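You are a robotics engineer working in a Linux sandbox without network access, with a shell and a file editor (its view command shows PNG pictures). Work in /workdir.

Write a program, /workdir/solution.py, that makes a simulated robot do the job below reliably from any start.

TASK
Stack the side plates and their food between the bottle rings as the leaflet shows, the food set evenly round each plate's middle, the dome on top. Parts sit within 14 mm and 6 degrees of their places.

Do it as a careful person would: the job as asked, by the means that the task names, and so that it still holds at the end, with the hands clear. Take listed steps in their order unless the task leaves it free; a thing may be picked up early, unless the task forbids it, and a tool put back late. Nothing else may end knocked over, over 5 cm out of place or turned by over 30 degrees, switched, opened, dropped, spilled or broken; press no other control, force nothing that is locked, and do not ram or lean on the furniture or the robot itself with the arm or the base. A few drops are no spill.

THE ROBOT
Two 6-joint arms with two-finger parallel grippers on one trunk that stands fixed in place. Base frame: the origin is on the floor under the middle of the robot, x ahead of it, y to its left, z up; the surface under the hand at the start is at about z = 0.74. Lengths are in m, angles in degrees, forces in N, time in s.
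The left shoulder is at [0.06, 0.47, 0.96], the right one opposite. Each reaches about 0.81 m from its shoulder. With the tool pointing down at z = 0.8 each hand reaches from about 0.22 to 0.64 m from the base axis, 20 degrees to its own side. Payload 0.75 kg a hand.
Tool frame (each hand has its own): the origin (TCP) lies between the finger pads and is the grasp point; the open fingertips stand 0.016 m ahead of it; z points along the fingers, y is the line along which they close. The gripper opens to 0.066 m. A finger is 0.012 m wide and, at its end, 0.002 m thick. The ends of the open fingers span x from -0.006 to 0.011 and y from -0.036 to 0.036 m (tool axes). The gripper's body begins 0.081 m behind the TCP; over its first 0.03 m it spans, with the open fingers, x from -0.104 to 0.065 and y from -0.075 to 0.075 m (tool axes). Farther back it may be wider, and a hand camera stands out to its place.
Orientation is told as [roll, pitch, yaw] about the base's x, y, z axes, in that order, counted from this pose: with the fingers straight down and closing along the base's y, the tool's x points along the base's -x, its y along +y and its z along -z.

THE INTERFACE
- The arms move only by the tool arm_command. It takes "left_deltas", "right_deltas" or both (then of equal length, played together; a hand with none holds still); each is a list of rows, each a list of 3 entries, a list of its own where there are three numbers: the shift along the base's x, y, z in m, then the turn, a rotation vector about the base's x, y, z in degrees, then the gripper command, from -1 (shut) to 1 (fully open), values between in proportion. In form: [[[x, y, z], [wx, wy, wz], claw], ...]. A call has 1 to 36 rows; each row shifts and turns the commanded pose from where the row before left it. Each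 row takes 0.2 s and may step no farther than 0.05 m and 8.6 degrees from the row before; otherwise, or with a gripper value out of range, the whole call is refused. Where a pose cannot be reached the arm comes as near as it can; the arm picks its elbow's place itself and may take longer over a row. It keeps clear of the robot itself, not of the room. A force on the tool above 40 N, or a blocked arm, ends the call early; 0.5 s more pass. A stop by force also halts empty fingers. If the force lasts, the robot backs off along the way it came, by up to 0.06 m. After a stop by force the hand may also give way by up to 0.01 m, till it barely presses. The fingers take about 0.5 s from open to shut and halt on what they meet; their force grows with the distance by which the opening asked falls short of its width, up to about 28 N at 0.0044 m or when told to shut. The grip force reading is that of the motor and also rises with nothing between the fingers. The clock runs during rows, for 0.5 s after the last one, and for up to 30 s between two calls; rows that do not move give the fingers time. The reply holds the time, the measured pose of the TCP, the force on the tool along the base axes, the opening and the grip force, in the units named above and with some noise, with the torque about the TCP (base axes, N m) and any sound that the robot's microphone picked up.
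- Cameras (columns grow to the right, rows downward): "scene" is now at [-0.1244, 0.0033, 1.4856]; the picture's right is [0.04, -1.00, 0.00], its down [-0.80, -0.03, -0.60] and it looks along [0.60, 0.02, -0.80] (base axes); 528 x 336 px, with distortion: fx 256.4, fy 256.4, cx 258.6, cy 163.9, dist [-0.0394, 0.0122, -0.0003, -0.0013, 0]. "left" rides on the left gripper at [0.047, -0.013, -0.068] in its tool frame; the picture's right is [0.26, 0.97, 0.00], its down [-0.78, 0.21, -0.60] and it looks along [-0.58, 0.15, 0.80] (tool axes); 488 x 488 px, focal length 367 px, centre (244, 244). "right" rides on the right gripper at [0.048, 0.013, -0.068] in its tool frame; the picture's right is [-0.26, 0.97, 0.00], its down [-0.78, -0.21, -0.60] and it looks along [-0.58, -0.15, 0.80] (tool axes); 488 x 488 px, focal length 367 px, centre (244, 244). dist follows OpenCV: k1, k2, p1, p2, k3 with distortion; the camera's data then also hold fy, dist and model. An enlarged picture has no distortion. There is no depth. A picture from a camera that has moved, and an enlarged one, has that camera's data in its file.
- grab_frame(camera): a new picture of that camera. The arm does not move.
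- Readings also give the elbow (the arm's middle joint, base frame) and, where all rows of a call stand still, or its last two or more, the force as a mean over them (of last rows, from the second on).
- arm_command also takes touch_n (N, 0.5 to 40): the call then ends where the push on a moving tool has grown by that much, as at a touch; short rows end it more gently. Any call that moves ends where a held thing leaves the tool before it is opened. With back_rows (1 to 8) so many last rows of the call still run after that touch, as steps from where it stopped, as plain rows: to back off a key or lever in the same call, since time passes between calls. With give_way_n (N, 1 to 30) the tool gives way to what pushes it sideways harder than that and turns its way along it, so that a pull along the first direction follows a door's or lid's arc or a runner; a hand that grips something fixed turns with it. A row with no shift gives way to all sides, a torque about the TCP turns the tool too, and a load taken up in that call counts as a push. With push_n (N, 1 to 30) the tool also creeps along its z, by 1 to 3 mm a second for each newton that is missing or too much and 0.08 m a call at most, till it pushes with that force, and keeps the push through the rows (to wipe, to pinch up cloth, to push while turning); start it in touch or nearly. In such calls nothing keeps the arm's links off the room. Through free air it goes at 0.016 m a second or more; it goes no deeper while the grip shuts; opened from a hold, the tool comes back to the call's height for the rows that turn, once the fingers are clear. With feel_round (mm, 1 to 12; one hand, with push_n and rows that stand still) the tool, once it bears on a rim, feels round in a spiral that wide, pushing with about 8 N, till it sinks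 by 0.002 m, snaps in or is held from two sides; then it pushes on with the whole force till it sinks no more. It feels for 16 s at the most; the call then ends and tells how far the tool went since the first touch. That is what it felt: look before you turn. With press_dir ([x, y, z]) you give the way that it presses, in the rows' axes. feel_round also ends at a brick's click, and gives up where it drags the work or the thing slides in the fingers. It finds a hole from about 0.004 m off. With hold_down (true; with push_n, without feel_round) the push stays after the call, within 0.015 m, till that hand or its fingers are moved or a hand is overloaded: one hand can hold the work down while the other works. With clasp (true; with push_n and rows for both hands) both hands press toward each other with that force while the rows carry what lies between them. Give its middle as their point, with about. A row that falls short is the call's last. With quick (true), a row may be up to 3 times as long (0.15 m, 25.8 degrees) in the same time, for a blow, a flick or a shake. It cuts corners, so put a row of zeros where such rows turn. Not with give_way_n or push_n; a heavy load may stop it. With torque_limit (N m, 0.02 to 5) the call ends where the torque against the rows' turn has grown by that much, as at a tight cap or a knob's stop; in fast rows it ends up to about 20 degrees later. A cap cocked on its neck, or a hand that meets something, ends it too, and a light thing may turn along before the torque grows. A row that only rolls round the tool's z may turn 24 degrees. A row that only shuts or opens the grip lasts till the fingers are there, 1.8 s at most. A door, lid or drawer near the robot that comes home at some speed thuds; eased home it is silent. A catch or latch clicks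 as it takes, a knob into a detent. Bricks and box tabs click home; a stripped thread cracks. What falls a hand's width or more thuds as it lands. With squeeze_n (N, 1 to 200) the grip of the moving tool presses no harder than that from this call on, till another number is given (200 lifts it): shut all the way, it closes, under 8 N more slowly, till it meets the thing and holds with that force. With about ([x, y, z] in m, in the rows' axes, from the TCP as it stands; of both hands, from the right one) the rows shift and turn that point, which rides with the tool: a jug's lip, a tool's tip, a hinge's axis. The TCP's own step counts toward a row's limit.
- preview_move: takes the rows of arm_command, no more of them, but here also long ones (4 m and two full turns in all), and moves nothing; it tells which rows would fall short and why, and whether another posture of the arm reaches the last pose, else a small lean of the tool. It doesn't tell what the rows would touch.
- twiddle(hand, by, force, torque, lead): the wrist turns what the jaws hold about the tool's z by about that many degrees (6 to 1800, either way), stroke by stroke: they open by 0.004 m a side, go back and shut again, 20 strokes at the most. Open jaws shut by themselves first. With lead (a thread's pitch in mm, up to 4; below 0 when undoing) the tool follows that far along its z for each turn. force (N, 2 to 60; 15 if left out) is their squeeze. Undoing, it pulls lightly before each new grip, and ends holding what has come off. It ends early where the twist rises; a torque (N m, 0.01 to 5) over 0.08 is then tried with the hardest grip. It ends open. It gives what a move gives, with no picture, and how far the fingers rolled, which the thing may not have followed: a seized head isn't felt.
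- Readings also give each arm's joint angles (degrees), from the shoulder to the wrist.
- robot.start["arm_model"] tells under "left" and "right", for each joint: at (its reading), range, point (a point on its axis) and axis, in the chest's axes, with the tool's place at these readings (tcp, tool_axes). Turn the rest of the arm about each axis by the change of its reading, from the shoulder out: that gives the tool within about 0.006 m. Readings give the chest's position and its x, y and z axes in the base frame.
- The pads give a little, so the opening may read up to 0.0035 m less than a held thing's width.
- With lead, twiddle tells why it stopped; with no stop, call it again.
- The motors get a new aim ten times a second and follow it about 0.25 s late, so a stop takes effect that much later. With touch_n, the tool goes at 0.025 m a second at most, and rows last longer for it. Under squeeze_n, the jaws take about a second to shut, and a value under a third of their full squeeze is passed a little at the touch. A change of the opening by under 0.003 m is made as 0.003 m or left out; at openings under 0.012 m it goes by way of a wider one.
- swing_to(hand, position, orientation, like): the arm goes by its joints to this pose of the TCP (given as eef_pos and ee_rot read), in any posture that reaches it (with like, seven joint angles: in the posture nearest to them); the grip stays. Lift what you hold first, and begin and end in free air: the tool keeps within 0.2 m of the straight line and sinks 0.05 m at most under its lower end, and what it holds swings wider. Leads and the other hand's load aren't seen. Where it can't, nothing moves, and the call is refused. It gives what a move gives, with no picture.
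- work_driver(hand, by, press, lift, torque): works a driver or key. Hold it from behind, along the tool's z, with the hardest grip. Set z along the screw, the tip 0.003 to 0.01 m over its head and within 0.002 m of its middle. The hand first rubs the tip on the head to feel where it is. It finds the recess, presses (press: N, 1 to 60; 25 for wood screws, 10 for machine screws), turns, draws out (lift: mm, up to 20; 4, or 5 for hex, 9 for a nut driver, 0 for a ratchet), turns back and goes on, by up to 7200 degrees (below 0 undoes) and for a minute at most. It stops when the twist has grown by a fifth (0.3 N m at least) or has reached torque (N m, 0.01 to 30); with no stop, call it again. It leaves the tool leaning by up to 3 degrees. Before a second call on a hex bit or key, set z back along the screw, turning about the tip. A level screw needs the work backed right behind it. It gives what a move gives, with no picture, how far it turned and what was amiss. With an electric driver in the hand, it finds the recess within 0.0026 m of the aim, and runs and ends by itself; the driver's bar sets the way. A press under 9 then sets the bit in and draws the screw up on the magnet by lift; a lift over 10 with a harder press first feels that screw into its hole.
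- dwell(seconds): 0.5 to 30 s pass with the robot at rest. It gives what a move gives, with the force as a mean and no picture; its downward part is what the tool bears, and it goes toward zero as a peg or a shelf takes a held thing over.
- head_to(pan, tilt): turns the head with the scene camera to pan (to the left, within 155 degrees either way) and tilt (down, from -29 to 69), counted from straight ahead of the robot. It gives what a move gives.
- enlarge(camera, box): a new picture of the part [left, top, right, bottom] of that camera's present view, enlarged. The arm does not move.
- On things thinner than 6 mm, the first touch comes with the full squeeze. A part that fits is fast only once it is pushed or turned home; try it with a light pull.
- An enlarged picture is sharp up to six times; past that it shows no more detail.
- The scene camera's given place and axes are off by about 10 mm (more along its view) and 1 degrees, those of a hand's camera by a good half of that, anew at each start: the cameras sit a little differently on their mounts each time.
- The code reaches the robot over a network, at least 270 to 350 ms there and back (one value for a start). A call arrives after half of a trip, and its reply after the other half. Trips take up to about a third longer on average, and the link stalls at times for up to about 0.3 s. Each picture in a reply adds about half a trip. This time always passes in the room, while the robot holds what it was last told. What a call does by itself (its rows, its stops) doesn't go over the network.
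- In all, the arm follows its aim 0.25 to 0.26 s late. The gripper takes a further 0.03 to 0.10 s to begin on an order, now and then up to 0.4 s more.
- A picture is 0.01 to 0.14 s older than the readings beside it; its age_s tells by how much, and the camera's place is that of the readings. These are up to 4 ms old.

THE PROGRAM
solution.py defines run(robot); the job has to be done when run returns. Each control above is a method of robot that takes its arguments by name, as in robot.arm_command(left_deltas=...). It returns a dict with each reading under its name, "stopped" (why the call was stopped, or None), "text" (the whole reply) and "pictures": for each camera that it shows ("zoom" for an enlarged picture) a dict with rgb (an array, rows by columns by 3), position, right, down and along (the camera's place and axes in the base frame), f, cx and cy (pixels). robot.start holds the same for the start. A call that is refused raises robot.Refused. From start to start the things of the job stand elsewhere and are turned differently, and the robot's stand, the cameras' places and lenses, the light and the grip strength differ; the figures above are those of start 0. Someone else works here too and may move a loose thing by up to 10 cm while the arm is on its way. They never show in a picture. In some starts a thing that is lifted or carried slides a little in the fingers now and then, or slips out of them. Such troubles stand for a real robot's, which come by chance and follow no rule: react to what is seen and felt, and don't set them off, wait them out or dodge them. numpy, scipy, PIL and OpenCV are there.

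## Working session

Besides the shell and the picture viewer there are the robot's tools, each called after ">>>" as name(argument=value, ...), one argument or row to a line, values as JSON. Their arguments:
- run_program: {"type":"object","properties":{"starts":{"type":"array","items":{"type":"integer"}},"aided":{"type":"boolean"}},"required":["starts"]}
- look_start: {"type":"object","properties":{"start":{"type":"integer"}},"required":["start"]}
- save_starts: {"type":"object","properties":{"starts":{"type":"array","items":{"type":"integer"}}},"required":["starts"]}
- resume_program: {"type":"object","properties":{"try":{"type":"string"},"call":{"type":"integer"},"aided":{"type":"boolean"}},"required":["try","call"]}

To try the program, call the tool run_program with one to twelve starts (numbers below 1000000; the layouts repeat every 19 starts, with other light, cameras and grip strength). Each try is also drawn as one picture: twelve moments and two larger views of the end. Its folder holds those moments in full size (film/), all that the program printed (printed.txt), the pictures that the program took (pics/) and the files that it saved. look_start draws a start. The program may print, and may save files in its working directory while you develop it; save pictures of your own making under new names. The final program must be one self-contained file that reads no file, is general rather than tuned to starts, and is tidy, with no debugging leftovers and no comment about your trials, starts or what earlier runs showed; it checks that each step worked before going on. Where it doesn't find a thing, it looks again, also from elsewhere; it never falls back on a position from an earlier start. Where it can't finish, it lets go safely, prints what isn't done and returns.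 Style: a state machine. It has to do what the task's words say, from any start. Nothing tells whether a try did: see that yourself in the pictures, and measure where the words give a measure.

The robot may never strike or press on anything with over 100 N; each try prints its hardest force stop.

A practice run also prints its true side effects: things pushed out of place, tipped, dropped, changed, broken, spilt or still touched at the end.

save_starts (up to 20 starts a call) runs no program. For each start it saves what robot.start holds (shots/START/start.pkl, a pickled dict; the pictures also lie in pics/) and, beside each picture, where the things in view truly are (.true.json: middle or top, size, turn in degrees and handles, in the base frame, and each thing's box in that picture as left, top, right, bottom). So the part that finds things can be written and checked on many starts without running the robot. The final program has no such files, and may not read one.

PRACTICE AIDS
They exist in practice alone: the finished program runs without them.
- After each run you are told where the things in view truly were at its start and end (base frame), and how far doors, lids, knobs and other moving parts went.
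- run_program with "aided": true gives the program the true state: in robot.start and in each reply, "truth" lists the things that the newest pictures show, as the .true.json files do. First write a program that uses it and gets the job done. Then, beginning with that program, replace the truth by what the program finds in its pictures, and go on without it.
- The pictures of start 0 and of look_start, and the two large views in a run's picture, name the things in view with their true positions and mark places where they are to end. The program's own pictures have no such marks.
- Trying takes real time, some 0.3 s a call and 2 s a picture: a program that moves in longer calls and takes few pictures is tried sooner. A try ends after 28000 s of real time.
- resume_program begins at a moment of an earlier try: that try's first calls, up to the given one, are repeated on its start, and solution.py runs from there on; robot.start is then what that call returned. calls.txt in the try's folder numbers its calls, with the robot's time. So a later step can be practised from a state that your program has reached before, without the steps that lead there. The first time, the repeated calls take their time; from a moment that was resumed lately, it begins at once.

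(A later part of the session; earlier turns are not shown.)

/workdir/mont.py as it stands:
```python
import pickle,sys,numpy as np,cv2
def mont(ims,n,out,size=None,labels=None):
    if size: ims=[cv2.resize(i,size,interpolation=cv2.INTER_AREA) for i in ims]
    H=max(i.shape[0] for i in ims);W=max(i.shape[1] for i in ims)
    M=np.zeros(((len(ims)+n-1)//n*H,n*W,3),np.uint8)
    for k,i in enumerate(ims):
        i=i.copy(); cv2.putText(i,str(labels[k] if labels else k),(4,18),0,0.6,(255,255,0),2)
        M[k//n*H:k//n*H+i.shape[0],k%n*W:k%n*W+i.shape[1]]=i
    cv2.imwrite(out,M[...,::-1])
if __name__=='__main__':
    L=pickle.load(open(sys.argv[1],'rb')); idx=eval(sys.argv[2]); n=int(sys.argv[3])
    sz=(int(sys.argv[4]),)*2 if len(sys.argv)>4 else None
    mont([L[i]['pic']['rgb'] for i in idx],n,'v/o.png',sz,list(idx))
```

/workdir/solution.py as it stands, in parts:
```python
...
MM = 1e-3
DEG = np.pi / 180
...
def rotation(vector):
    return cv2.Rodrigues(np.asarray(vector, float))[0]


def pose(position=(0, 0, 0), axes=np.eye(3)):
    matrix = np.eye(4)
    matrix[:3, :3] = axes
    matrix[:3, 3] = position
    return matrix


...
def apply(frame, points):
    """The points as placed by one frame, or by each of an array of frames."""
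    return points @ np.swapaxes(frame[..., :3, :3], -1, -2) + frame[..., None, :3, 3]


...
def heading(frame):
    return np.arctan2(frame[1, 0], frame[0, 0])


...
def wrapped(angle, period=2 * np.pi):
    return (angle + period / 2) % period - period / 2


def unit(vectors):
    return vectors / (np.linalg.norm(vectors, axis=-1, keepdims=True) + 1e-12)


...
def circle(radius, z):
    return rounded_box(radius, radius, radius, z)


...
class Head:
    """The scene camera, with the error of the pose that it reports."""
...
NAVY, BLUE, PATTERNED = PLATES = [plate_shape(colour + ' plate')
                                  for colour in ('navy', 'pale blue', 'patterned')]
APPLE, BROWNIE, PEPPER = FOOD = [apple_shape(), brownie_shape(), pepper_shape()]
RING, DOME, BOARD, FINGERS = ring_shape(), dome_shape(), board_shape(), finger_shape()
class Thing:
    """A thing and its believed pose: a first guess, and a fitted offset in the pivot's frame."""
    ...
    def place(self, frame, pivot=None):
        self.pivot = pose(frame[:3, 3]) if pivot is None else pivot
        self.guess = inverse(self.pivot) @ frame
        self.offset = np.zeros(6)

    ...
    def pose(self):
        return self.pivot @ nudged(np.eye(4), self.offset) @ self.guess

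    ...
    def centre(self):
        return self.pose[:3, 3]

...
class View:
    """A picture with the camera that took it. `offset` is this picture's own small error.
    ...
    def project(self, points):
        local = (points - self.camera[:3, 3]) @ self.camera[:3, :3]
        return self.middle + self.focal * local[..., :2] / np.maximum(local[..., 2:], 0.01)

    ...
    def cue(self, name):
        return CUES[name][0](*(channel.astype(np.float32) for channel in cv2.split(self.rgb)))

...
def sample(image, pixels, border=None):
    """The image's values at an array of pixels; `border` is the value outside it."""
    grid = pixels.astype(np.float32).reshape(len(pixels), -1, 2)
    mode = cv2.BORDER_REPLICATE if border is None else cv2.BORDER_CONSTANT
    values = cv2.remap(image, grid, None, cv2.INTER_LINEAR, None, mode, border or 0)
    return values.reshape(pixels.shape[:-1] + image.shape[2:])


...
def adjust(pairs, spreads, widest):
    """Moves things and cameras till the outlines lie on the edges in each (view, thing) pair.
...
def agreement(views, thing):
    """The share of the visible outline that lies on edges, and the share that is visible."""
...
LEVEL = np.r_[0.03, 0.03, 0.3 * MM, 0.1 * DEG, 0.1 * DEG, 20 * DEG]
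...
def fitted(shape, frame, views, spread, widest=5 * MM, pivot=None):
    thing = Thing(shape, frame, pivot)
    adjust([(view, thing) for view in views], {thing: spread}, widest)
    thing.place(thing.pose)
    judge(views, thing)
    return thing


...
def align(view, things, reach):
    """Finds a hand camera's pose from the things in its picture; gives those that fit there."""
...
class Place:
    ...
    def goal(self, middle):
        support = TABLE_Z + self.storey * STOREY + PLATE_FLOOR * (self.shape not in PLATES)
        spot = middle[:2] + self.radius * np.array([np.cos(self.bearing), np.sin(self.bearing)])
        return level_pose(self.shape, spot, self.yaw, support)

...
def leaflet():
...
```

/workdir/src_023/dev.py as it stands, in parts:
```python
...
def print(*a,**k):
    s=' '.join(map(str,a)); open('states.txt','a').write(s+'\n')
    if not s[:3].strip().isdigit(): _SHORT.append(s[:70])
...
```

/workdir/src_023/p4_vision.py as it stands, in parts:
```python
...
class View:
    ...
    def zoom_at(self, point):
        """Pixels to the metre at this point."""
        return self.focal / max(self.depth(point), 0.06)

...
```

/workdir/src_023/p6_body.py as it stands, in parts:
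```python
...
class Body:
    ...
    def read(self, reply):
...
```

View /workdir/v/leaf_full.png

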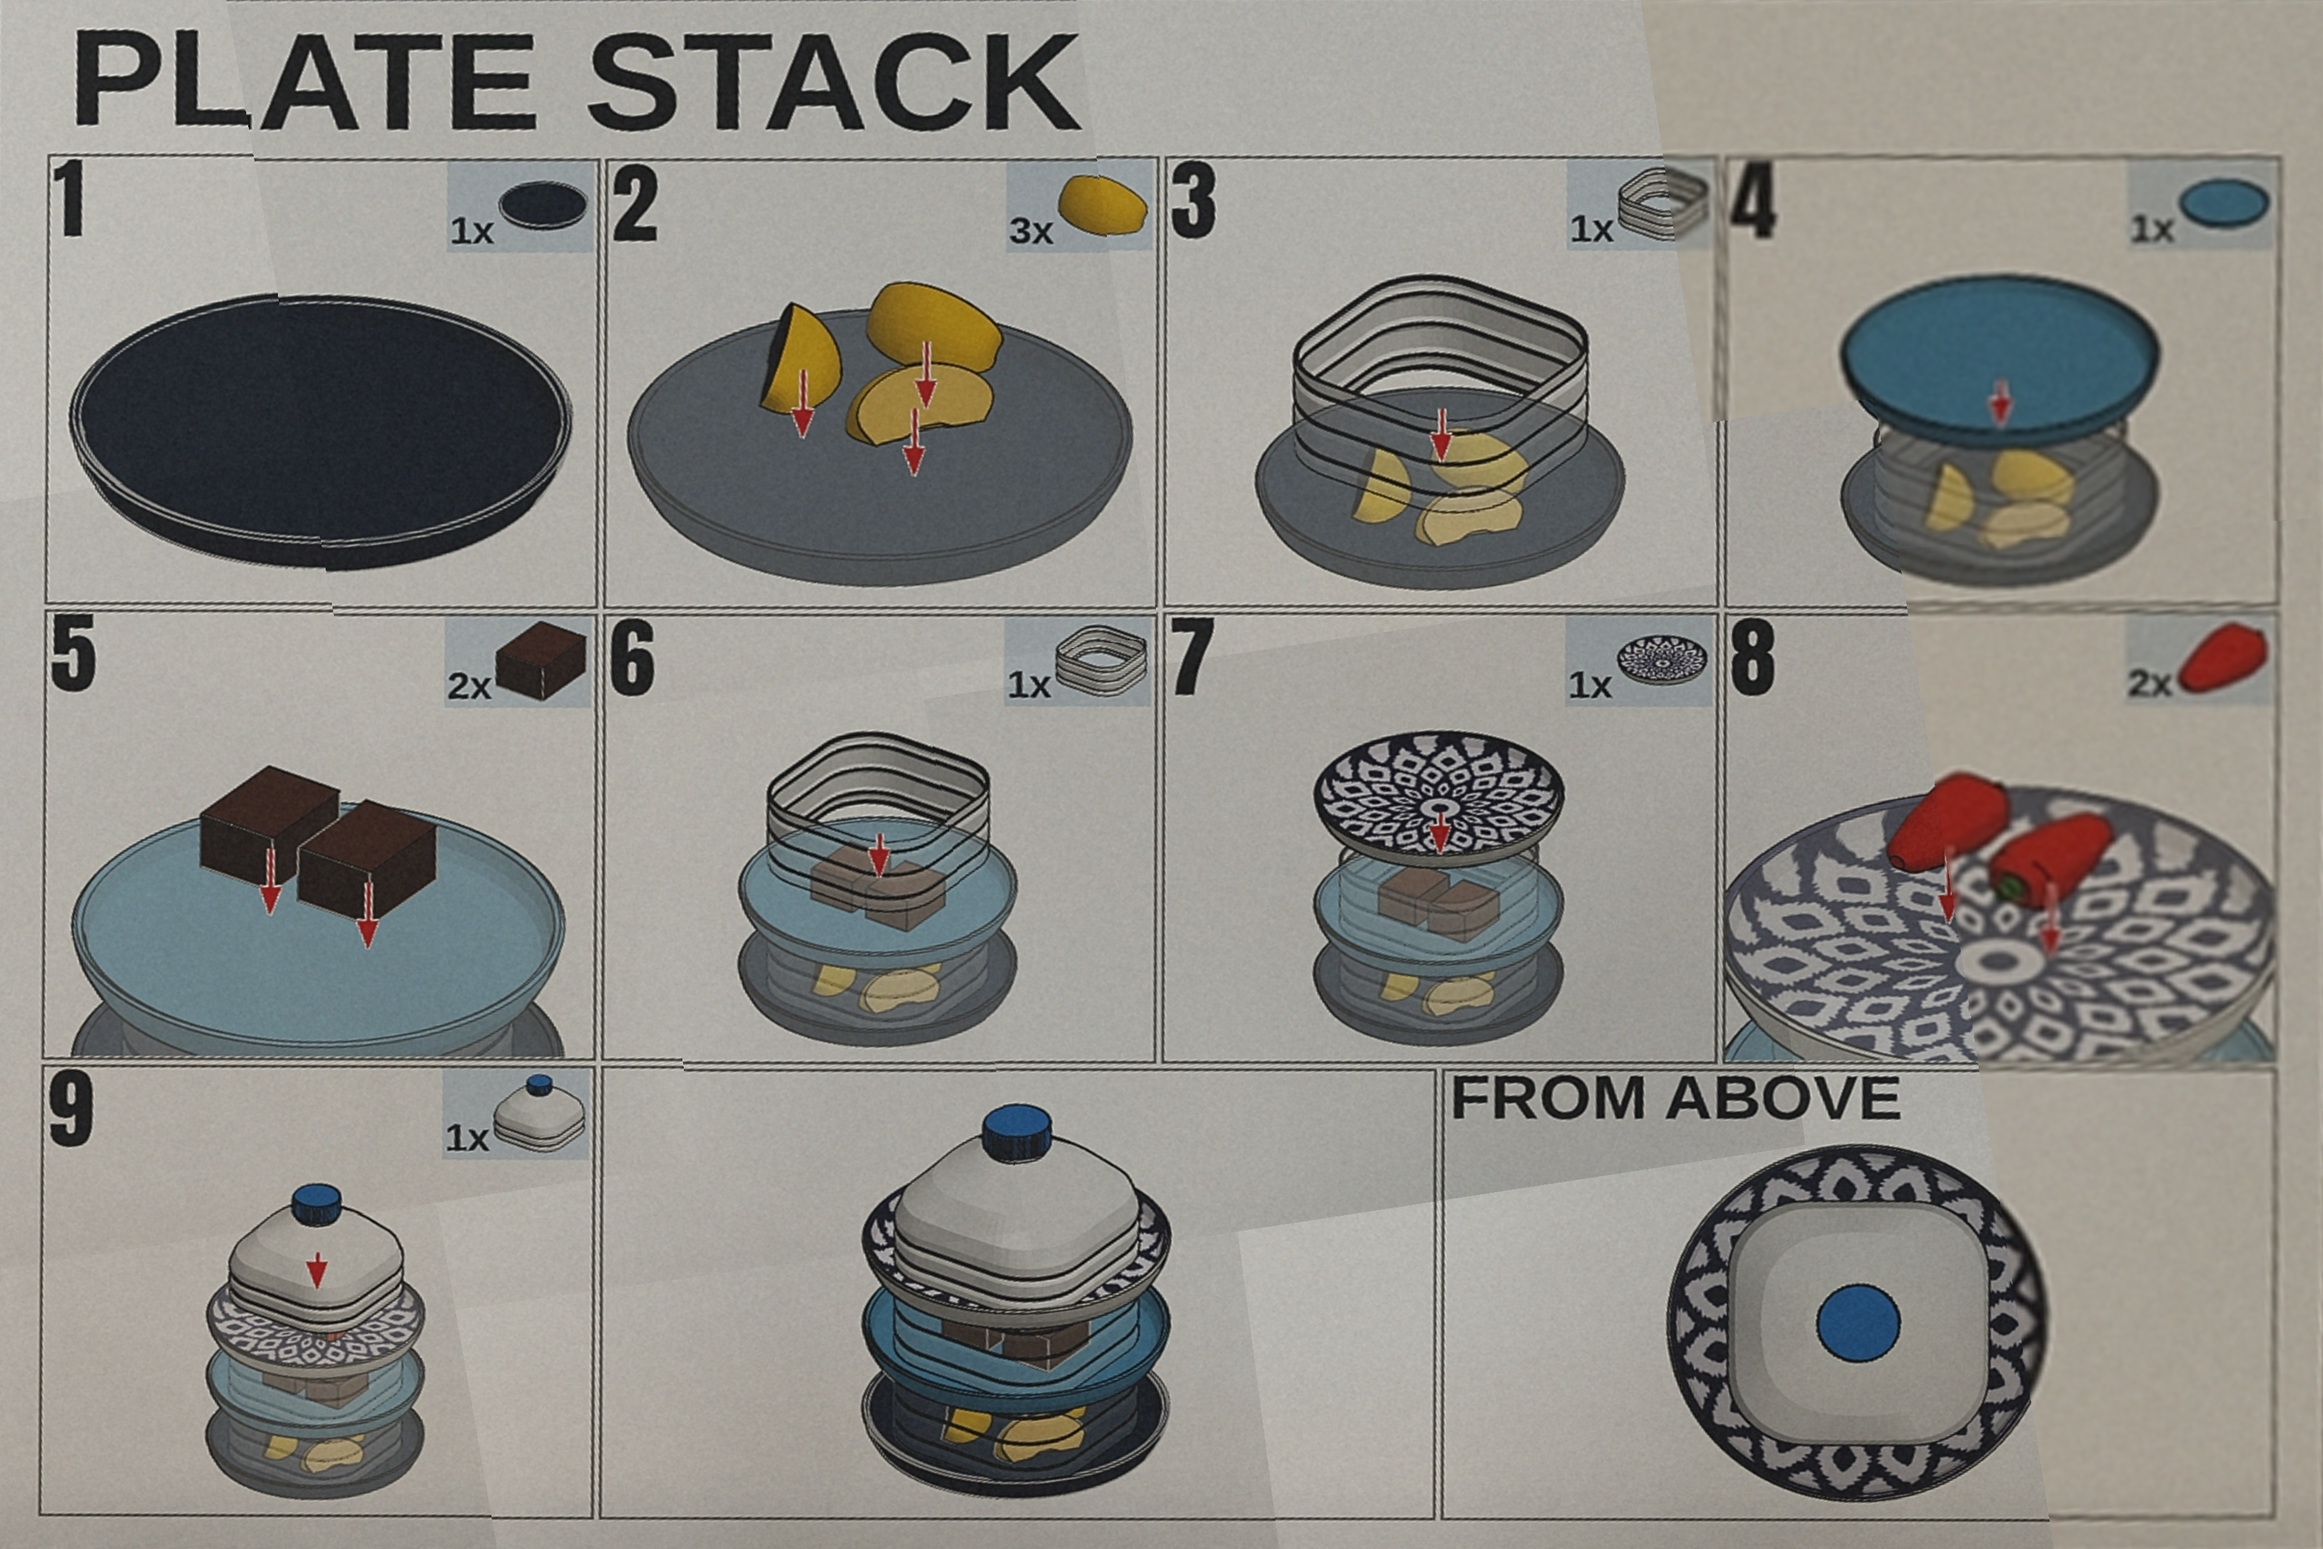

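```bash
cd /workdir; cat > vf.py <<'E'
"""Measure a finished try: truth for what is listed, a picture fit for what is hidden."""
import sys,re,json,glob,os,cv2,numpy as np
from solution import *
from mont import mont
NAMES={'navy':NAVY,'pale blue':BLUE,'patterned':PATTERNED,'ring':RING,'dome':DOME,'apple':APPLE,'brownie':BROWNIE,'pepper':PEPPER}
def parse(line):
    out=[]
    for n,p,y in re.findall(r'([a-z ]+) middle (\[[^\]]*\]), turned (-?[\d.]+)',line):
        s=next((v for k,v in NAMES.items() if k in n),None)
        if s: out.append(Thing(s,pose(eval(p),rotation(float(y)*DEG*Z))))
    return out
def load(f):
    d=json.load(open(f[:-4]+'.json')); d['rgb']=cv2.imread(f)[...,::-1]; return View(d,Head())
def off(place,t,goal):
    y=wrapped(heading(t.pose)-place.yaw,2*np.pi/t.shape.symmetry)/DEG if t.shape.symmetry else 0
    return np.linalg.norm(t.centre-goal[:3,3])/MM,abs(y)
ims=[];labels=[]
for line in open(sys.argv[1]):
    run,rest=line.split(' ',1); T=parse(rest); navy=next(t for t in T if t.shape is NAVY); mid=navy.centre
    P=leaflet(); res=[]; hidden=[]
    for p in P:
        g=p.goal(mid); c=[t for t in T if t.shape is p.shape and np.linalg.norm(t.centre-g[:3,3])<.02]
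        if c: res.append(off(p,c[0],g))
        else: hidden.append(p)
    s='%s listed %d: worst %.1f mm %.0f deg |'%(run,len(res),*np.max(res,0))
    F=sorted(glob.glob('runs/%s/pics/*.png'%run),key=lambda f:int(os.path.basename(f).split('_')[0]))
    hand=[]
    for f in F:
        if 'left' in f or 'right' in f:
            d=json.load(open(f[:-4]+'.json')); v=mid+.05*Z-d['position']
            if np.linalg.norm(v)<.36 and unit(v)@d['along']>.85: hand.append(f)
    for storey,food,plate in((0,APPLE,NAVY),(1,BROWNIE,BLUE)):
        ring=sorted((t for t in T if t.shape is RING),key=lambda t:t.centre[2])[storey]; pl=next(t for t in T if t.shape is plate)
        pcs=[(p,next((t for t in T if t.shape is food and np.linalg.norm(t.centre-p.goal(mid)[:3,3])<.02),Thing(food,p.goal(mid)))) for p in P if p.shape is food]
        best=None
        for f in hand:
            v=load(f); cue=v.cue('yellow' if storey==0 else 'cool')
            px=v.project(apply(pl.pose,circle(.07,0)))
            if storey==0 and (v.cue('yellow')>55).mean()<.012: continue
            if storey==1 and np.median(sample(cue,px))<15: continue
            align(v,[pl,ring],.03); v.cache.clear()
            adjust([(v,t) for t in [pl,ring]+[t for p,t in pcs if p not in hidden]],{v:np.r_[[.03]*3,[.1]*3]},3*MM)
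            fits=[fitted(food,t.pose,[v],LEVEL,4*MM) for p,t in pcs]
            q=min([agreement([v],pl)[0]+.15,agreement([v],ring)[0]]+[t.score*min(1,t.visible+.1) for t in fits])
            if best is None or q>best[0]: best=(q,f,v,fits)
        q,f,v,fits=best
        s+=' %s q%.2f'%(food.name[:5],q)+''.join(' %s%.0fmm/%.0f'%('H' if p in hidden else '',*off(p,t,p.goal(mid))) for (p,_),t in zip(pcs,fits))+' |'
        im=v.rgb.copy()
        for p,_ in pcs: cv2.circle(im,tuple(int(a) for a in v.project(p.goal(mid)[None,:3,3])[0]),3,(0,255,0),-1)
        ims.append(im); labels.append(run[-3:])
    ims.append(cv2.imread(F[-1])[...,::-1].copy()); labels.append(run[-3:]); h,w=ims[-1].shape[:2]; ims[-1]=ims[-1][:,(w-h)//2:(w+h)//2]
    print(s,flush=True)
mont(ims,6,sys.argv[2],(300,300),labels)
E
cat > v/e23a.txt <<'E'
023_start200 navy side plate middle [0.57, 0.497, 0.75], turned -4.0 degrees; pale blue side plate middle [0.568, 0.498, 0.816], turned -56.0 degrees; patterned side plate middle [0.571, 0.499, 0.882], turned -10.0 degrees; bottle ring middle [0.57, 0.496, 0.842], turned -1.0 degrees; bottle ring middle [0.573, 0.498, 0.776], turned 0.0 degrees; bottle dome middle [0.574, 0.5, 0.93], turned 89.0 degrees; apple piece middle [0.545, 0.484, 0.76], turned -60.0 degrees; brownie middle [0.544, 0.498, 0.825], turned -90.0 degrees; mini pepper middle [0.597, 0.5, 0.889], turned -89.0 degrees; mini pepper middle [0.549, 0.499, 0.889], turned 91.0 degrees
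023_start201 navy side plate middle [0.498, -0.669, 0.75], turned 177.0 degrees; pale blue side plate middle [0.499, -0.671, 0.816], turned 150.0 degrees; patterned side plate middle [0.5, -0.671, 0.882], turned -109.0 degrees; bottle ring middle [0.498, -0.669, 0.842], turned -90.0 degrees; bottle ring middle [0.496, -0.667, 0.776], turned -180.0 degrees; bottle dome middle [0.502, -0.67, 0.93], turned -1.0 degrees; apple piece middle [0.5, -0.639, 0.76], turned -179.0 degrees; apple piece middle [0.474, -0.684, 0.76], turned -60.0 degrees; brownie middle [0.474, -0.67, 0.825], turned 90.0 degrees; brownie middle [0.521, -0.67, 0.825], turned -90.0 degrees; mini pepper middle [0.522, -0.67, 0.889], turned -90.0 degrees; mini pepper middle [0.48, -0.666, 0.889], turned 89.0 degrees
023_start202 navy side plate middle [0.568, -0.585, 0.75], turned 179.0 degrees; pale blue side plate middle [0.57, -0.584, 0.816], turned 175.0 degrees; patterned side plate middle [0.57, -0.584, 0.882], turned -109.0 degrees; bottle ring middle [0.573, -0.586, 0.842], turned 179.0 degrees; bottle ring middle [0.569, -0.584, 0.776], turned -179.0 degrees; bottle dome middle [0.573, -0.586, 0.93], turned -90.0 degrees; apple piece middle [0.545, -0.6, 0.76], turned -60.0 degrees; apple piece middle [0.568, -0.554, 0.76], turned -179.0 degrees; brownie middle [0.547, -0.584, 0.825], turned -90.0 degrees; mini pepper middle [0.595, -0.584, 0.889], turned -90.0 degrees; mini pepper middle [0.554, -0.584, 0.889], turned 90.0 degrees
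023_start203 navy side plate middle [0.427, -0.469, 0.75], turned 25.0 degrees; pale blue side plate middle [0.426, -0.467, 0.816], turned 37.0 degrees; patterned side plate middle [0.425, -0.467, 0.882], turned 136.0 degrees; bottle ring middle [0.425, -0.466, 0.842], turned -90.0 degrees; bottle ring middle [0.427, -0.467, 0.776], turned 1.0 degrees; bottle dome middle [0.427, -0.468, 0.93], turned 90.0 degrees; apple piece middle [0.404, -0.484, 0.76], turned -59.0 degrees; apple piece middle [0.428, -0.44, 0.76], turned -178.0 degrees; brownie middle [0.401, -0.468, 0.825], turned 90.0 degrees; mini pepper middle [0.406, -0.47, 0.889], turned 92.0 degrees; mini pepper middle [0.447, -0.469, 0.889], turned -90.0 degrees
023_start204 navy side plate middle [0.524, 0.408, 0.75], turned -46.0 degrees; pale blue side plate middle [0.524, 0.407, 0.816], turned -61.0 degrees; patterned side plate middle [0.522, 0.407, 0.882], turned -39.0 degrees; bottle ring middle [0.523, 0.406, 0.842], turned -90.0 degrees; bottle ring middle [0.523, 0.404, 0.776], turned -1.0 degrees; bottle dome middle [0.525, 0.409, 0.93], turned 1.0 degrees; apple piece middle [0.497, 0.391, 0.76], turned -58.0 degrees; brownie middle [0.5, 0.406, 0.825], turned -90.0 degrees; mini pepper middle [0.546, 0.407, 0.889], turned -89.0 degrees; mini pepper middle [0.504, 0.408, 0.89], turned 92.0 degrees
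E
cat > v/e23b.txt <<'E'
023_start205 navy side plate middle [0.519, -0.505, 0.75], turned 149.0 degrees; pale blue side plate middle [0.52, -0.505, 0.816], turned 51.0 degrees; patterned side plate middle [0.518, -0.505, 0.882], turned -97.0 degrees; bottle ring middle [0.521, -0.505, 0.842], turned 0.0 degrees; bottle ring middle [0.519, -0.506, 0.776], turned 89.0 degrees; bottle dome middle [0.519, -0.505, 0.93], turned -91.0 degrees; apple piece middle [0.519, -0.474, 0.76], turned -179.0 degrees; apple piece middle [0.492, -0.521, 0.76], turned -61.0 degrees; brownie middle [0.494, -0.503, 0.825], turned 90.0 degrees; mini pepper middle [0.538, -0.504, 0.889], turned -89.0 degrees; mini pepper middle [0.498, -0.505, 0.889], turned 89.0 degrees
023_start206 navy side plate middle [0.484, -0.6, 0.75], turned 165.0 degrees; pale blue side plate middle [0.478, -0.599, 0.816], turned 116.0 degrees; patterned side plate middle [0.48, -0.602, 0.882], turned -9.0 degrees; bottle ring middle [0.478, -0.597, 0.842], turned -88.0 degrees; bottle ring middle [0.482, -0.602, 0.776], turned 180.0 degrees; bottle dome middle [0.481, -0.604, 0.93], turned -89.0 degrees; apple piece middle [0.457, -0.614, 0.76], turned -59.0 degrees; apple piece middle [0.483, -0.569, 0.76], turned -178.0 degrees; brownie middle [0.456, -0.6, 0.825], turned -89.0 degrees; mini pepper middle [0.461, -0.606, 0.889], turned 90.0 degrees; mini pepper middle [0.502, -0.601, 0.889], turned -90.0 degrees
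023_start207 navy side plate middle [0.532, -0.613, 0.75], turned -176.0 degrees; pale blue side plate middle [0.53, -0.614, 0.816], turned 65.0 degrees; patterned side plate middle [0.529, -0.616, 0.882], turned -36.0 degrees; bottle ring middle [0.529, -0.614, 0.842], turned -179.0 degrees; bottle ring middle [0.53, -0.614, 0.776], turned -89.0 degrees; bottle dome middle [0.531, -0.618, 0.93], turned -90.0 degrees; apple piece middle [0.507, -0.628, 0.76], turned -58.0 degrees; apple piece middle [0.534, -0.585, 0.76], turned -180.0 degrees; brownie middle [0.505, -0.613, 0.825], turned 90.0 degrees; mini pepper middle [0.509, -0.618, 0.889], turned 89.0 degrees; mini pepper middle [0.55, -0.617, 0.889], turned -90.0 degrees
023_start208 navy side plate middle [0.5, -0.606, 0.75], turned 100.0 degrees; pale blue side plate middle [0.506, -0.609, 0.816], turned 141.0 degrees; patterned side plate middle [0.504, -0.61, 0.882], turned -38.0 degrees; bottle ring middle [0.508, -0.609, 0.842], turned -90.0 degrees; bottle ring middle [0.504, -0.609, 0.776], turned 179.0 degrees; bottle dome middle [0.508, -0.612, 0.93], turned -90.0 degrees; apple piece middle [0.477, -0.624, 0.76], turned -60.0 degrees; apple piece middle [0.504, -0.579, 0.76], turned -179.0 degrees; brownie middle [0.487, -0.609, 0.825], turned 90.0 degrees; mini pepper middle [0.529, -0.612, 0.889], turned -90.0 degrees; mini pepper middle [0.486, -0.614, 0.889], turned 89.0 degrees
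023_start209 navy side plate middle [0.533, -0.61, 0.75], turned 169.0 degrees; pale blue side plate middle [0.529, -0.609, 0.816], turned 149.0 degrees; patterned side plate middle [0.53, -0.612, 0.882], turned -134.0 degrees; bottle ring middle [0.528, -0.606, 0.842], turned -90.0 degrees; bottle ring middle [0.53, -0.61, 0.776], turned 90.0 degrees; bottle dome middle [0.535, -0.615, 0.93], turned 90.0 degrees; apple piece middle [0.505, -0.624, 0.76], turned -60.0 degrees; apple piece middle [0.53, -0.579, 0.76], turned -180.0 degrees; brownie middle [0.506, -0.608, 0.825], turned 90.0 degrees; mini pepper middle [0.554, -0.613, 0.889], turned -90.0 degrees; mini pepper middle [0.511, -0.613, 0.89], turned 89.0 degrees
E
(timeout 550 python3 vf.py v/e23a.txt v/fa.png > a0.txt 2>&1 & timeout 550 python3 vf.py v/e23b.txt v/fb.png > a1.txt 2>&1; wait); cat a0.txt a1.txt
```

```text
023_start200 listed 10: worst 6.7 mm 1 deg | apple q0.09 H22mm/1 H10mm/9 9mm/9 | brown q0.47 H3mm/1 3mm/1 |
023_start201 listed 12: worst 4.2 mm 1 deg | apple q0.05 H12mm/12 14mm/8 18mm/3 | brown q0.17 6mm/1 8mm/2 |
023_start202 listed 11: worst 7.1 mm 1 deg | apple q0.45 H1mm/0 1mm/1 3mm/2 | brown q0.19 H3mm/4 3mm/1 |
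023_start203 listed 11: worst 3.6 mm 2 deg | apple q0.41 H7mm/3 14mm/13 17mm/10 | brown q0.48 H1mm/1 3mm/0 |
023_start204 listed 10: worst 4.1 mm 2 deg | apple q0.17 H8mm/2 H10mm/4 3mm/2 | brown q0.69 H3mm/1 2mm/0 |
023_start205 listed 11: worst 2.8 mm 1 deg | apple q0.13 H3mm/13 1mm/0 13mm/23 | brown q0.59 H3mm/2 3mm/0 |
023_start206 listed 11: worst 6.7 mm 2 deg | apple q0.73 H1mm/0 2mm/1 1mm/1 | brown q0.10 H23mm/6 24mm/3 |
023_start207 listed 11: worst 5.4 mm 2 deg | apple q0.17 H26mm/11 3mm/14 10mm/3 | brown q0.09 H16mm/8 3mm/6 |
023_start208 listed 11: worst 10.6 mm 1 deg | apple q0.16 H12mm/9 4mm/4 6mm/21 | brown q0.17 H22mm/31 11mm/0 |
023_start209 listed 11: worst 6.4 mm 1 deg | apple q0.52 H1mm/0 2mm/2 3mm/4 | brown q0.17 H6mm/17 5mm/5 |
```

View /workdir/v/fb.png

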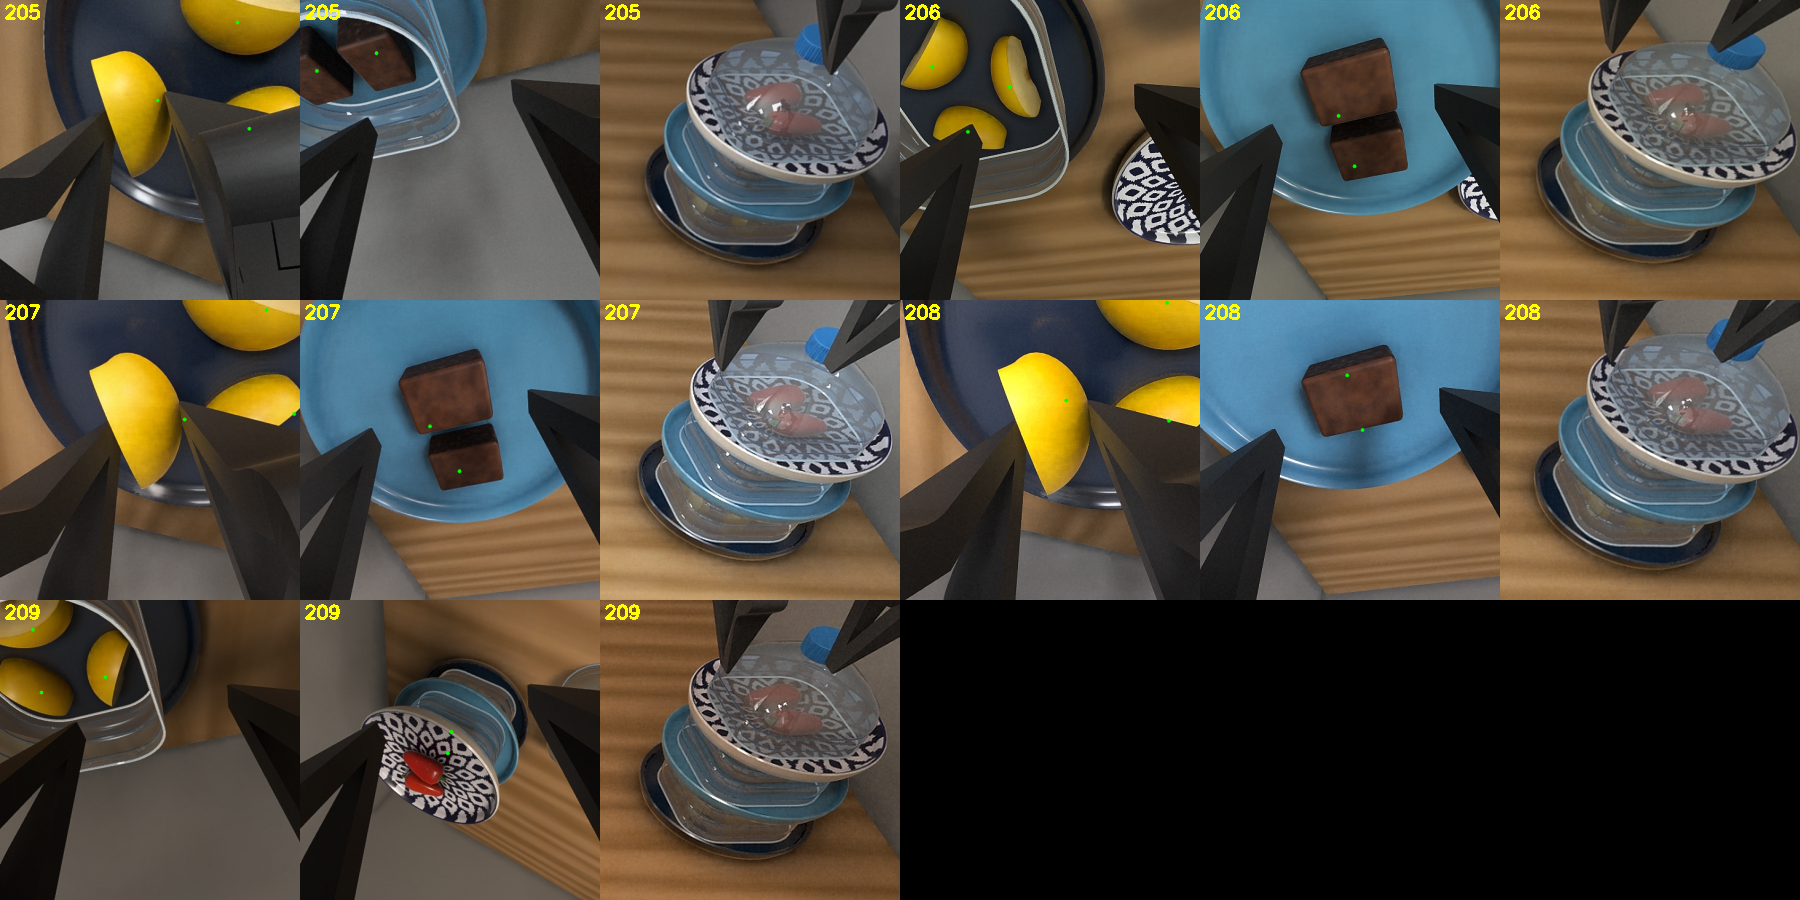

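```bash
cd /workdir; python3 - <<'E'
s=open('vf.py').read()
i=s.index("    hand=[]"); j=s.index("    ims.append(cv2.imread(F[-1])")
s=s[:i]+'''    head=Head(); big=[t for t in T if t.shape in PLATES]
    def load(f):
        d=json.load(open(f[:-4]+'.json')); d['rgb']=cv2.imread(f)[...,::-1]; return View(d,head)
    v=load(F[-1]); align(v,big,.04); v.cache.clear(); adjust([(v,t) for t in big],{v:np.r_[[.008]*3,[.02]*3]},3*MM); head.offset=v.offset
    box=json.load(open(F[-1][:-4]+'.json'))
    Zs=[f for f in F if 'zoom' in f and abs((d:=json.load(open(f[:-4]+'.json')))['f']/box['f']-1)<.06 and np.hypot(d['cx']-box['cx'],d['cy']-box['cy'])<.1*box['f']]
    for storey,food,plate in((0,APPLE,NAVY),(1,BROWNIE,BLUE)):
        pl=next(t for t in T if t.shape is plate)
        pcs=[(p,next((t for t in T if t.shape is food and np.linalg.norm(t.centre-p.goal(mid)[:3,3])<.02),Thing(food,p.goal(mid)))) for p in P if p.shape is food]
        best=None
        for f in Zs:
            v=load(f)
            if agreement([v],pl)[0]<.3: continue
            adjust([(v,t) for t in [pl]],{v:np.r_[[.002]*3,[.002]*3]},3*MM)
            fits=[fitted(food,t.pose,[v],LEVEL,4*MM) for p,t in pcs]
            q=min(t.score for t in fits)
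            if best is None or q>best[0]: best=(q,f,v,fits)
        q,f,v,fits=best
        s+=' %s q%.2f'%(food.name[:5],q)+''.join(' %s%.0fmm/%.0f'%('H' if p in hidden else '',*off(p,t,p.goal(mid))) for (p,_),t in zip(pcs,fits))+' |'
        im=v.rgb.copy()
        for p,_ in pcs: cv2.circle(im,tuple(int(a) for a in v.project(p.goal(mid)[None,:3,3])[0]),3,(0,255,0),-1)
        c=v.project(pl.centre[None])[0]; r=int(.11*v.zoom_at(pl.centre))
        ims.append(cv2.getRectSubPix(im,(2*r,2*r),tuple(map(float,c)))); labels.append(run[-3:])
'''+s[j:]
open('vf.py','w').write(s)
E
(timeout 550 python3 vf.py v/e23a.txt v/fa.png > a0.txt 2>&1 & timeout 550 python3 vf.py v/e23b.txt v/fb.png > a1.txt 2>&1; wait); cat a0.txt a1.txt
```

```text
023_start200 listed 10: worst 6.7 mm 1 deg | apple q0.63 H5mm/1 H2mm/3 3mm/3 | brown q0.66 H3mm/2 1mm/2 |
023_start201 listed 12: worst 4.2 mm 1 deg | apple q0.86 H4mm/1 2mm/1 2mm/1 | brown q0.75 2mm/1 3mm/1 |
023_start202 listed 11: worst 7.1 mm 1 deg | apple q0.84 H2mm/0 1mm/0 4mm/1 | brown q0.75 H5mm/1 4mm/2 |
023_start203 listed 11: worst 3.6 mm 2 deg | apple q0.88 H1mm/1 2mm/1 4mm/1 | brown q0.75 H0mm/0 2mm/1 |
023_start204 listed 10: worst 4.1 mm 2 deg | apple q0.73 H1mm/1 H4mm/2 2mm/1 | brown q0.69 H3mm/1 2mm/1 |
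023_start205 listed 11: worst 2.8 mm 1 deg | apple q0.86 H3mm/1 1mm/1 1mm/0 | brown q0.74 H3mm/2 1mm/2 |
023_start206 listed 11: worst 6.7 mm 2 deg | apple q0.83 H2mm/1 1mm/0 2mm/1 | brown q0.73 H6mm/0 4mm/1 |
023_start207 listed 11: worst 5.4 mm 2 deg | apple q0.81 H2mm/0 3mm/1 1mm/2 | brown q0.75 H1mm/2 2mm/2 |
023_start208 listed 11: worst 10.6 mm 1 deg | apple q0.81 H4mm/2 5mm/1 4mm/1 | brown q0.70 H6mm/2 11mm/2 |
023_start209 listed 11: worst 6.4 mm 1 deg | apple q0.86 H2mm/0 3mm/1 3mm/0 | brown q0.76 H3mm/1 3mm/3 |
```

View /workdir/v/fa.png

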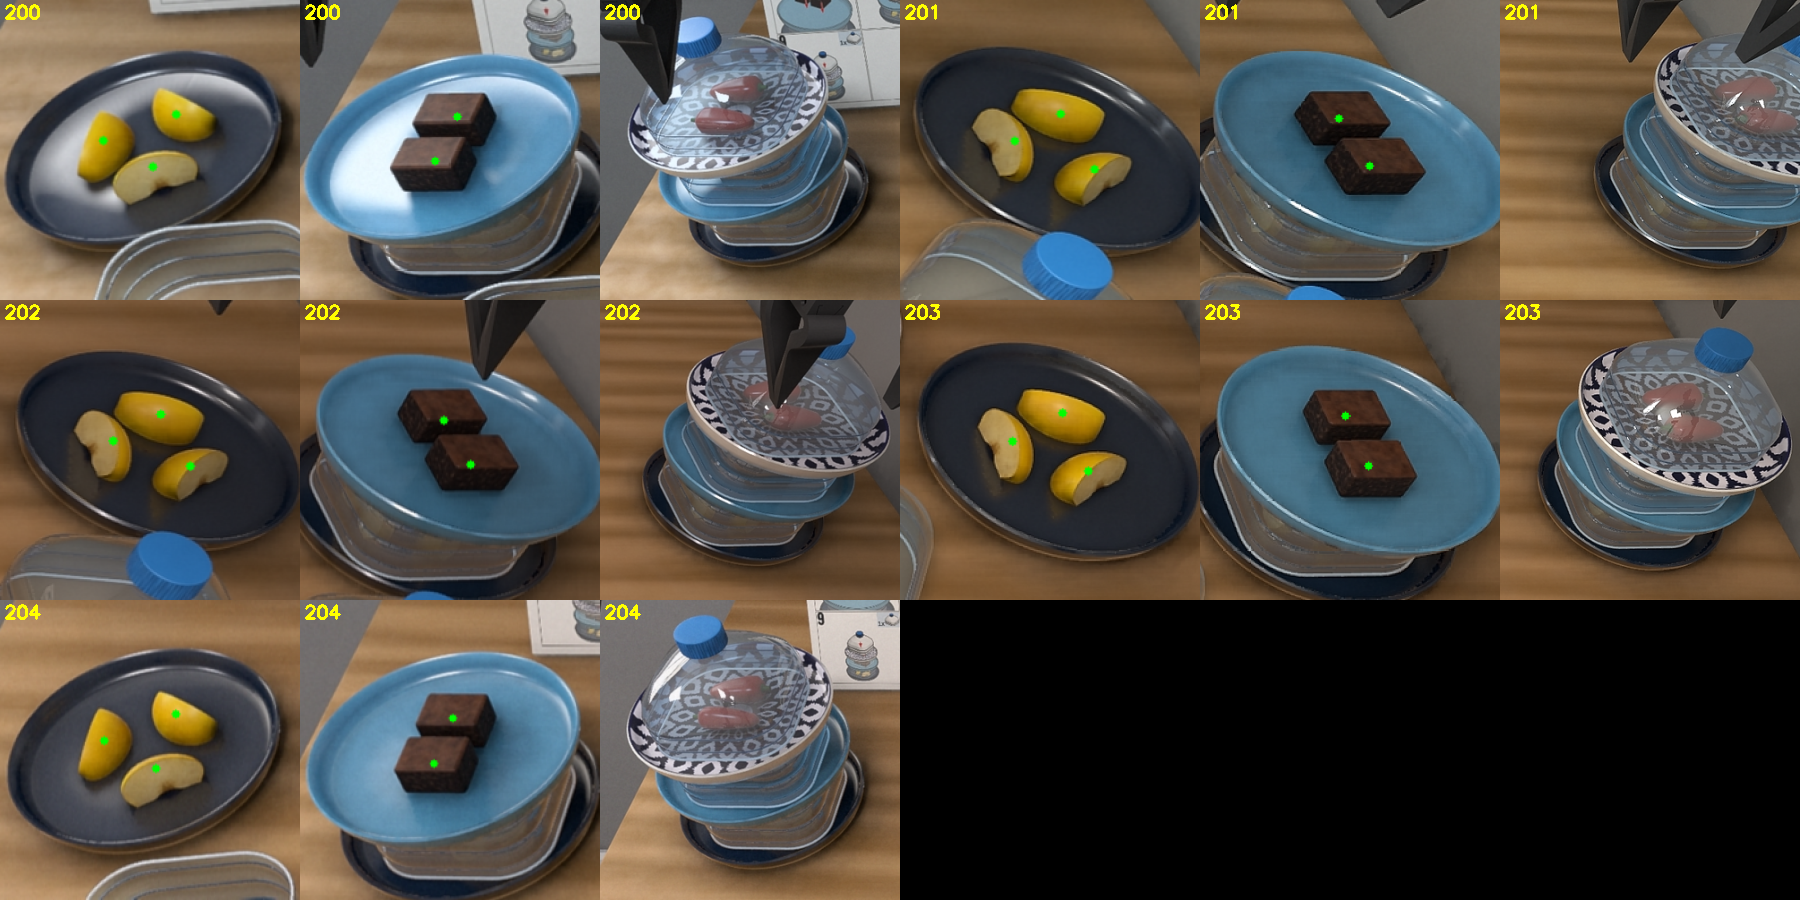

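View /workdir/v/fb.png

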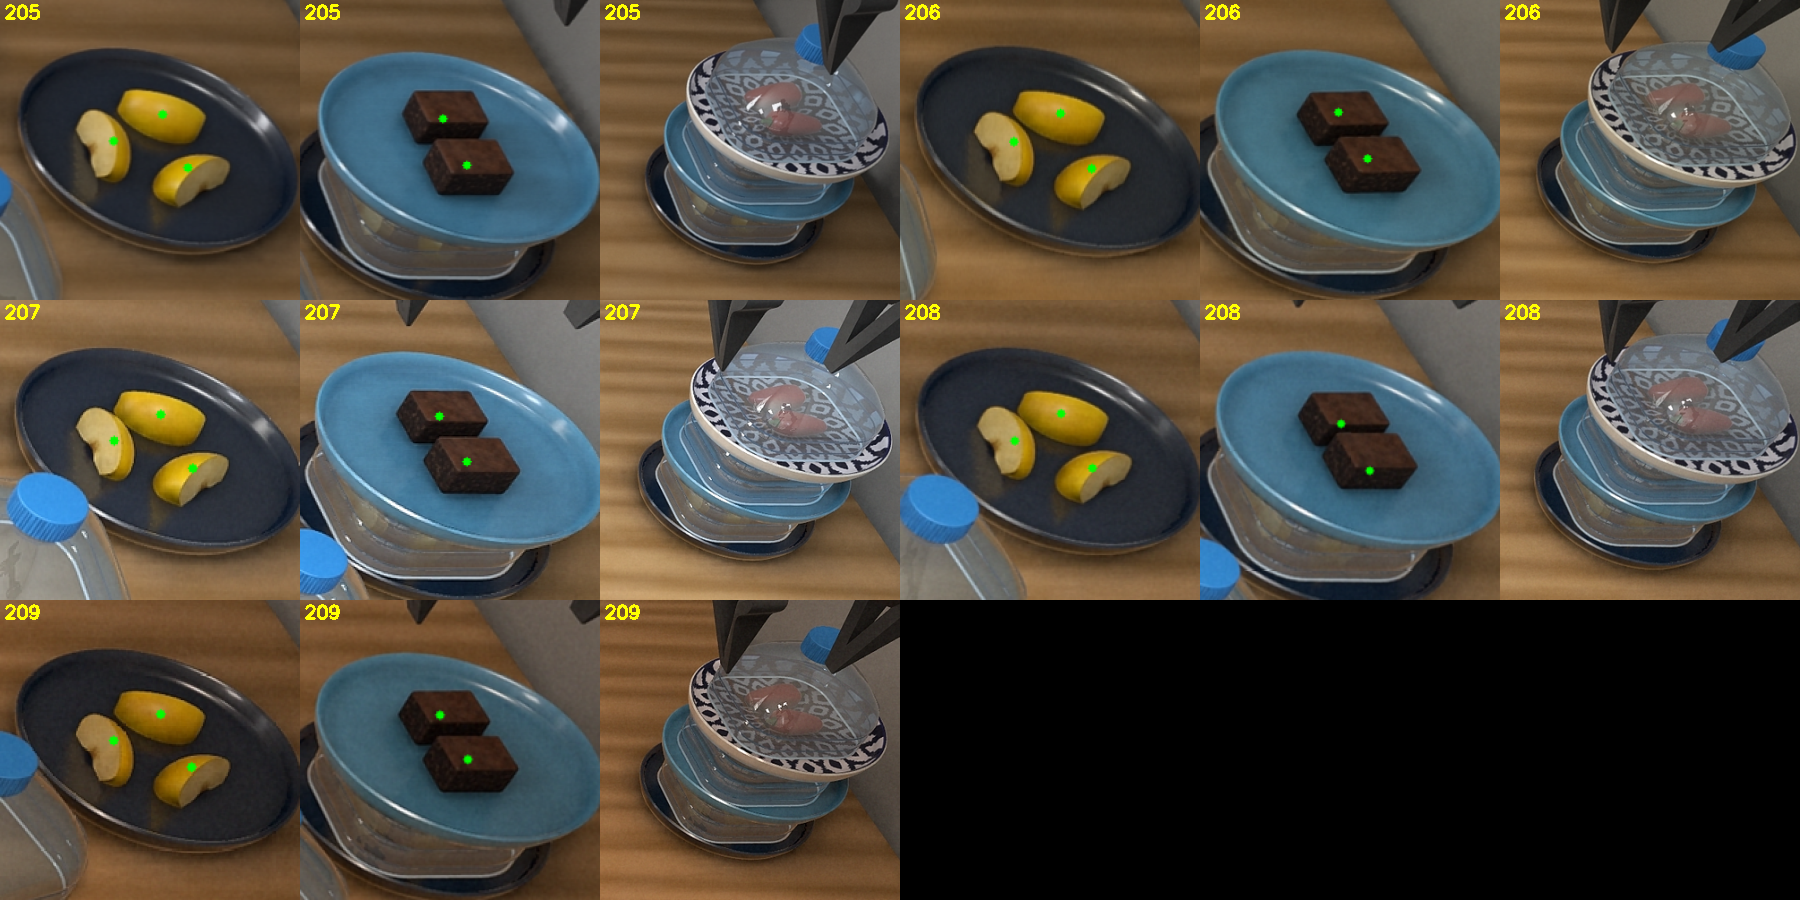

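```bash
cd /workdir
cat > t_nv.py <<'E'
import sys,json,glob,os,cv2,numpy as np
src=open('vf.py').read(); exec(src[:src.index('ims=[]')])
np.set_printoptions(precision=1,suppress=True)
for line in open('v/e23a.txt').readlines()+open('v/e23b.txt').readlines():
    run,rest=line.split(' ',1)
    if run[-3:] not in sys.argv: continue
    T=parse(rest); navy=next(t for t in T if t.shape is NAVY)
    F=sorted(glob.glob('runs/%s/pics/*.png'%run),key=lambda f:int(os.path.basename(f).split('_')[0]))
    head=Head(); big=[t for t in T if t.shape in PLATES]
    def load(f):
        d=json.load(open(f[:-4]+'.json')); d['rgb']=cv2.imread(f)[...,::-1]; return View(d,head)
    v=load(F[-1]); align(v,big,.04); v.cache.clear(); adjust([(v,t) for t in big],{v:np.r_[[.008]*3,[.02]*3]},3*MM); head.offset=v.offset
    box=json.load(open(F[-1][:-4]+'.json'))
    Zs=[f for f in F if 'zoom' in f and abs((d:=json.load(open(f[:-4]+'.json')))['f']/box['f']-1)<.06 and np.hypot(d['cx']-box['cx'],d['cy']-box['cy'])<.1*box['f']]
    for f in Zs:
        v=load(f); s=os.path.basename(f)
        for t in big:
            fit=fitted(t.shape,t.pose,[v],LEVEL,5*MM)
            if fit.score>.3: s+='  %s %s s%.2f'%(t.shape.name[:4],(fit.centre-t.centre)[:2]/MM,fit.score)
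        print(s)
E
python3 t_nv.py 208
```

```text
091_zoom.png
122_zoom.png  navy [ 3.1 -2.3] s0.84
131_zoom.png  navy [ 2.6 -1.9] s0.55
161_zoom.png  navy [ 0.4 -0.5] s0.83
170_zoom.png
200_zoom.png  navy [ 0.4 -0.5] s0.83
209_zoom.png
231_zoom.png  navy [ 0.4 -0.5] s0.83
247_zoom.png  navy [ 0.4 -0.5] s0.83
255_zoom.png  navy [ 0.3 -0.5] s0.82
285_zoom.png  navy [ 0.4 -0.5] s0.83
296_zoom.png  navy [ 0.5 -0.5] s0.31
326_zoom.png  navy [ 0.1 -0.3] s0.70
334_zoom.png  navy [ 0.2 -0.3] s0.70
370_zoom.png  navy [ 0.2 -0.3] s0.70
378_zoom.png
409_zoom.png  navy [ 0.1 -0.4] s0.50  pale [ 0.1 -0.1] s0.88
417_zoom.png  navy [ 0.2 -0.5] s0.49  pale [-0.5  0.4] s0.79
445_zoom.png  navy [ 0.1 -0.4] s0.53  pale [ 0.2 -0. ] s0.88
459_zoom.png  navy [-0.   0.3] s0.36  pale [ 0.1 -0.4] s0.53
490_zoom.png  navy [ 0.1 -0.3] s0.52  pale [ 0.2 -0. ] s0.88
498_zoom.png  navy [ 0.1 -0.4] s0.53  pale [ 0.2 -0. ] s0.88
526_zoom.png  navy [ 0.1 -0.4] s0.52  pale [ 0.2 -0. ] s0.88
534_zoom.png  pale [ 0.2 -0. ] s0.90
564_zoom.png  navy [ 0.  -0.3] s0.54  pale [0.1 0.1] s0.80
572_zoom.png  navy [ 0.2 -0.4] s0.53  pale [-0.2  0.2] s0.83
604_zoom.png  navy [ 0.1 -0.3] s0.55  pale [-0.9  1. ] s0.54  patt [ 2.  -1.9] s0.71
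612_zoom.png  navy [ 0.2 -0.5] s0.54  pale [-1.   1.1] s0.42  patt [ 1.7 -1.3] s0.43
643_zoom.png  navy [ 0.2 -0.4] s0.54  pale [-1.   1.1] s0.59  patt [ 2.  -1.8] s0.69
655_zoom.png  navy [ 0.  -0.2] s0.43  pale [-0.9  0.7] s0.45  patt [ 1.4 -2.1] s0.54
680_zoom.png  navy [ 0.1 -0.4] s0.54  pale [-1.   1.1] s0.60  patt [ 2.1 -1.8] s0.67
688_zoom.png  navy [ 0.1 -0.4] s0.52  pale [-1.  1.] s0.61  patt [ 1.9 -1.9] s0.65
716_zoom.png  navy [ 0.1 -0.4] s0.54  pale [-1.1  1.2] s0.60  patt [ 2.  -1.8] s0.67
724_zoom.png  navy [-0.   0.1] s0.31  pale [-0.9  1.5] s0.38  patt [ 2.3 -1.4] s0.34
754_zoom.png  navy [ 0.  -0.3] s0.61  pale [-0.9  1.1] s0.56  patt [ 1.5 -1.1] s0.54
```

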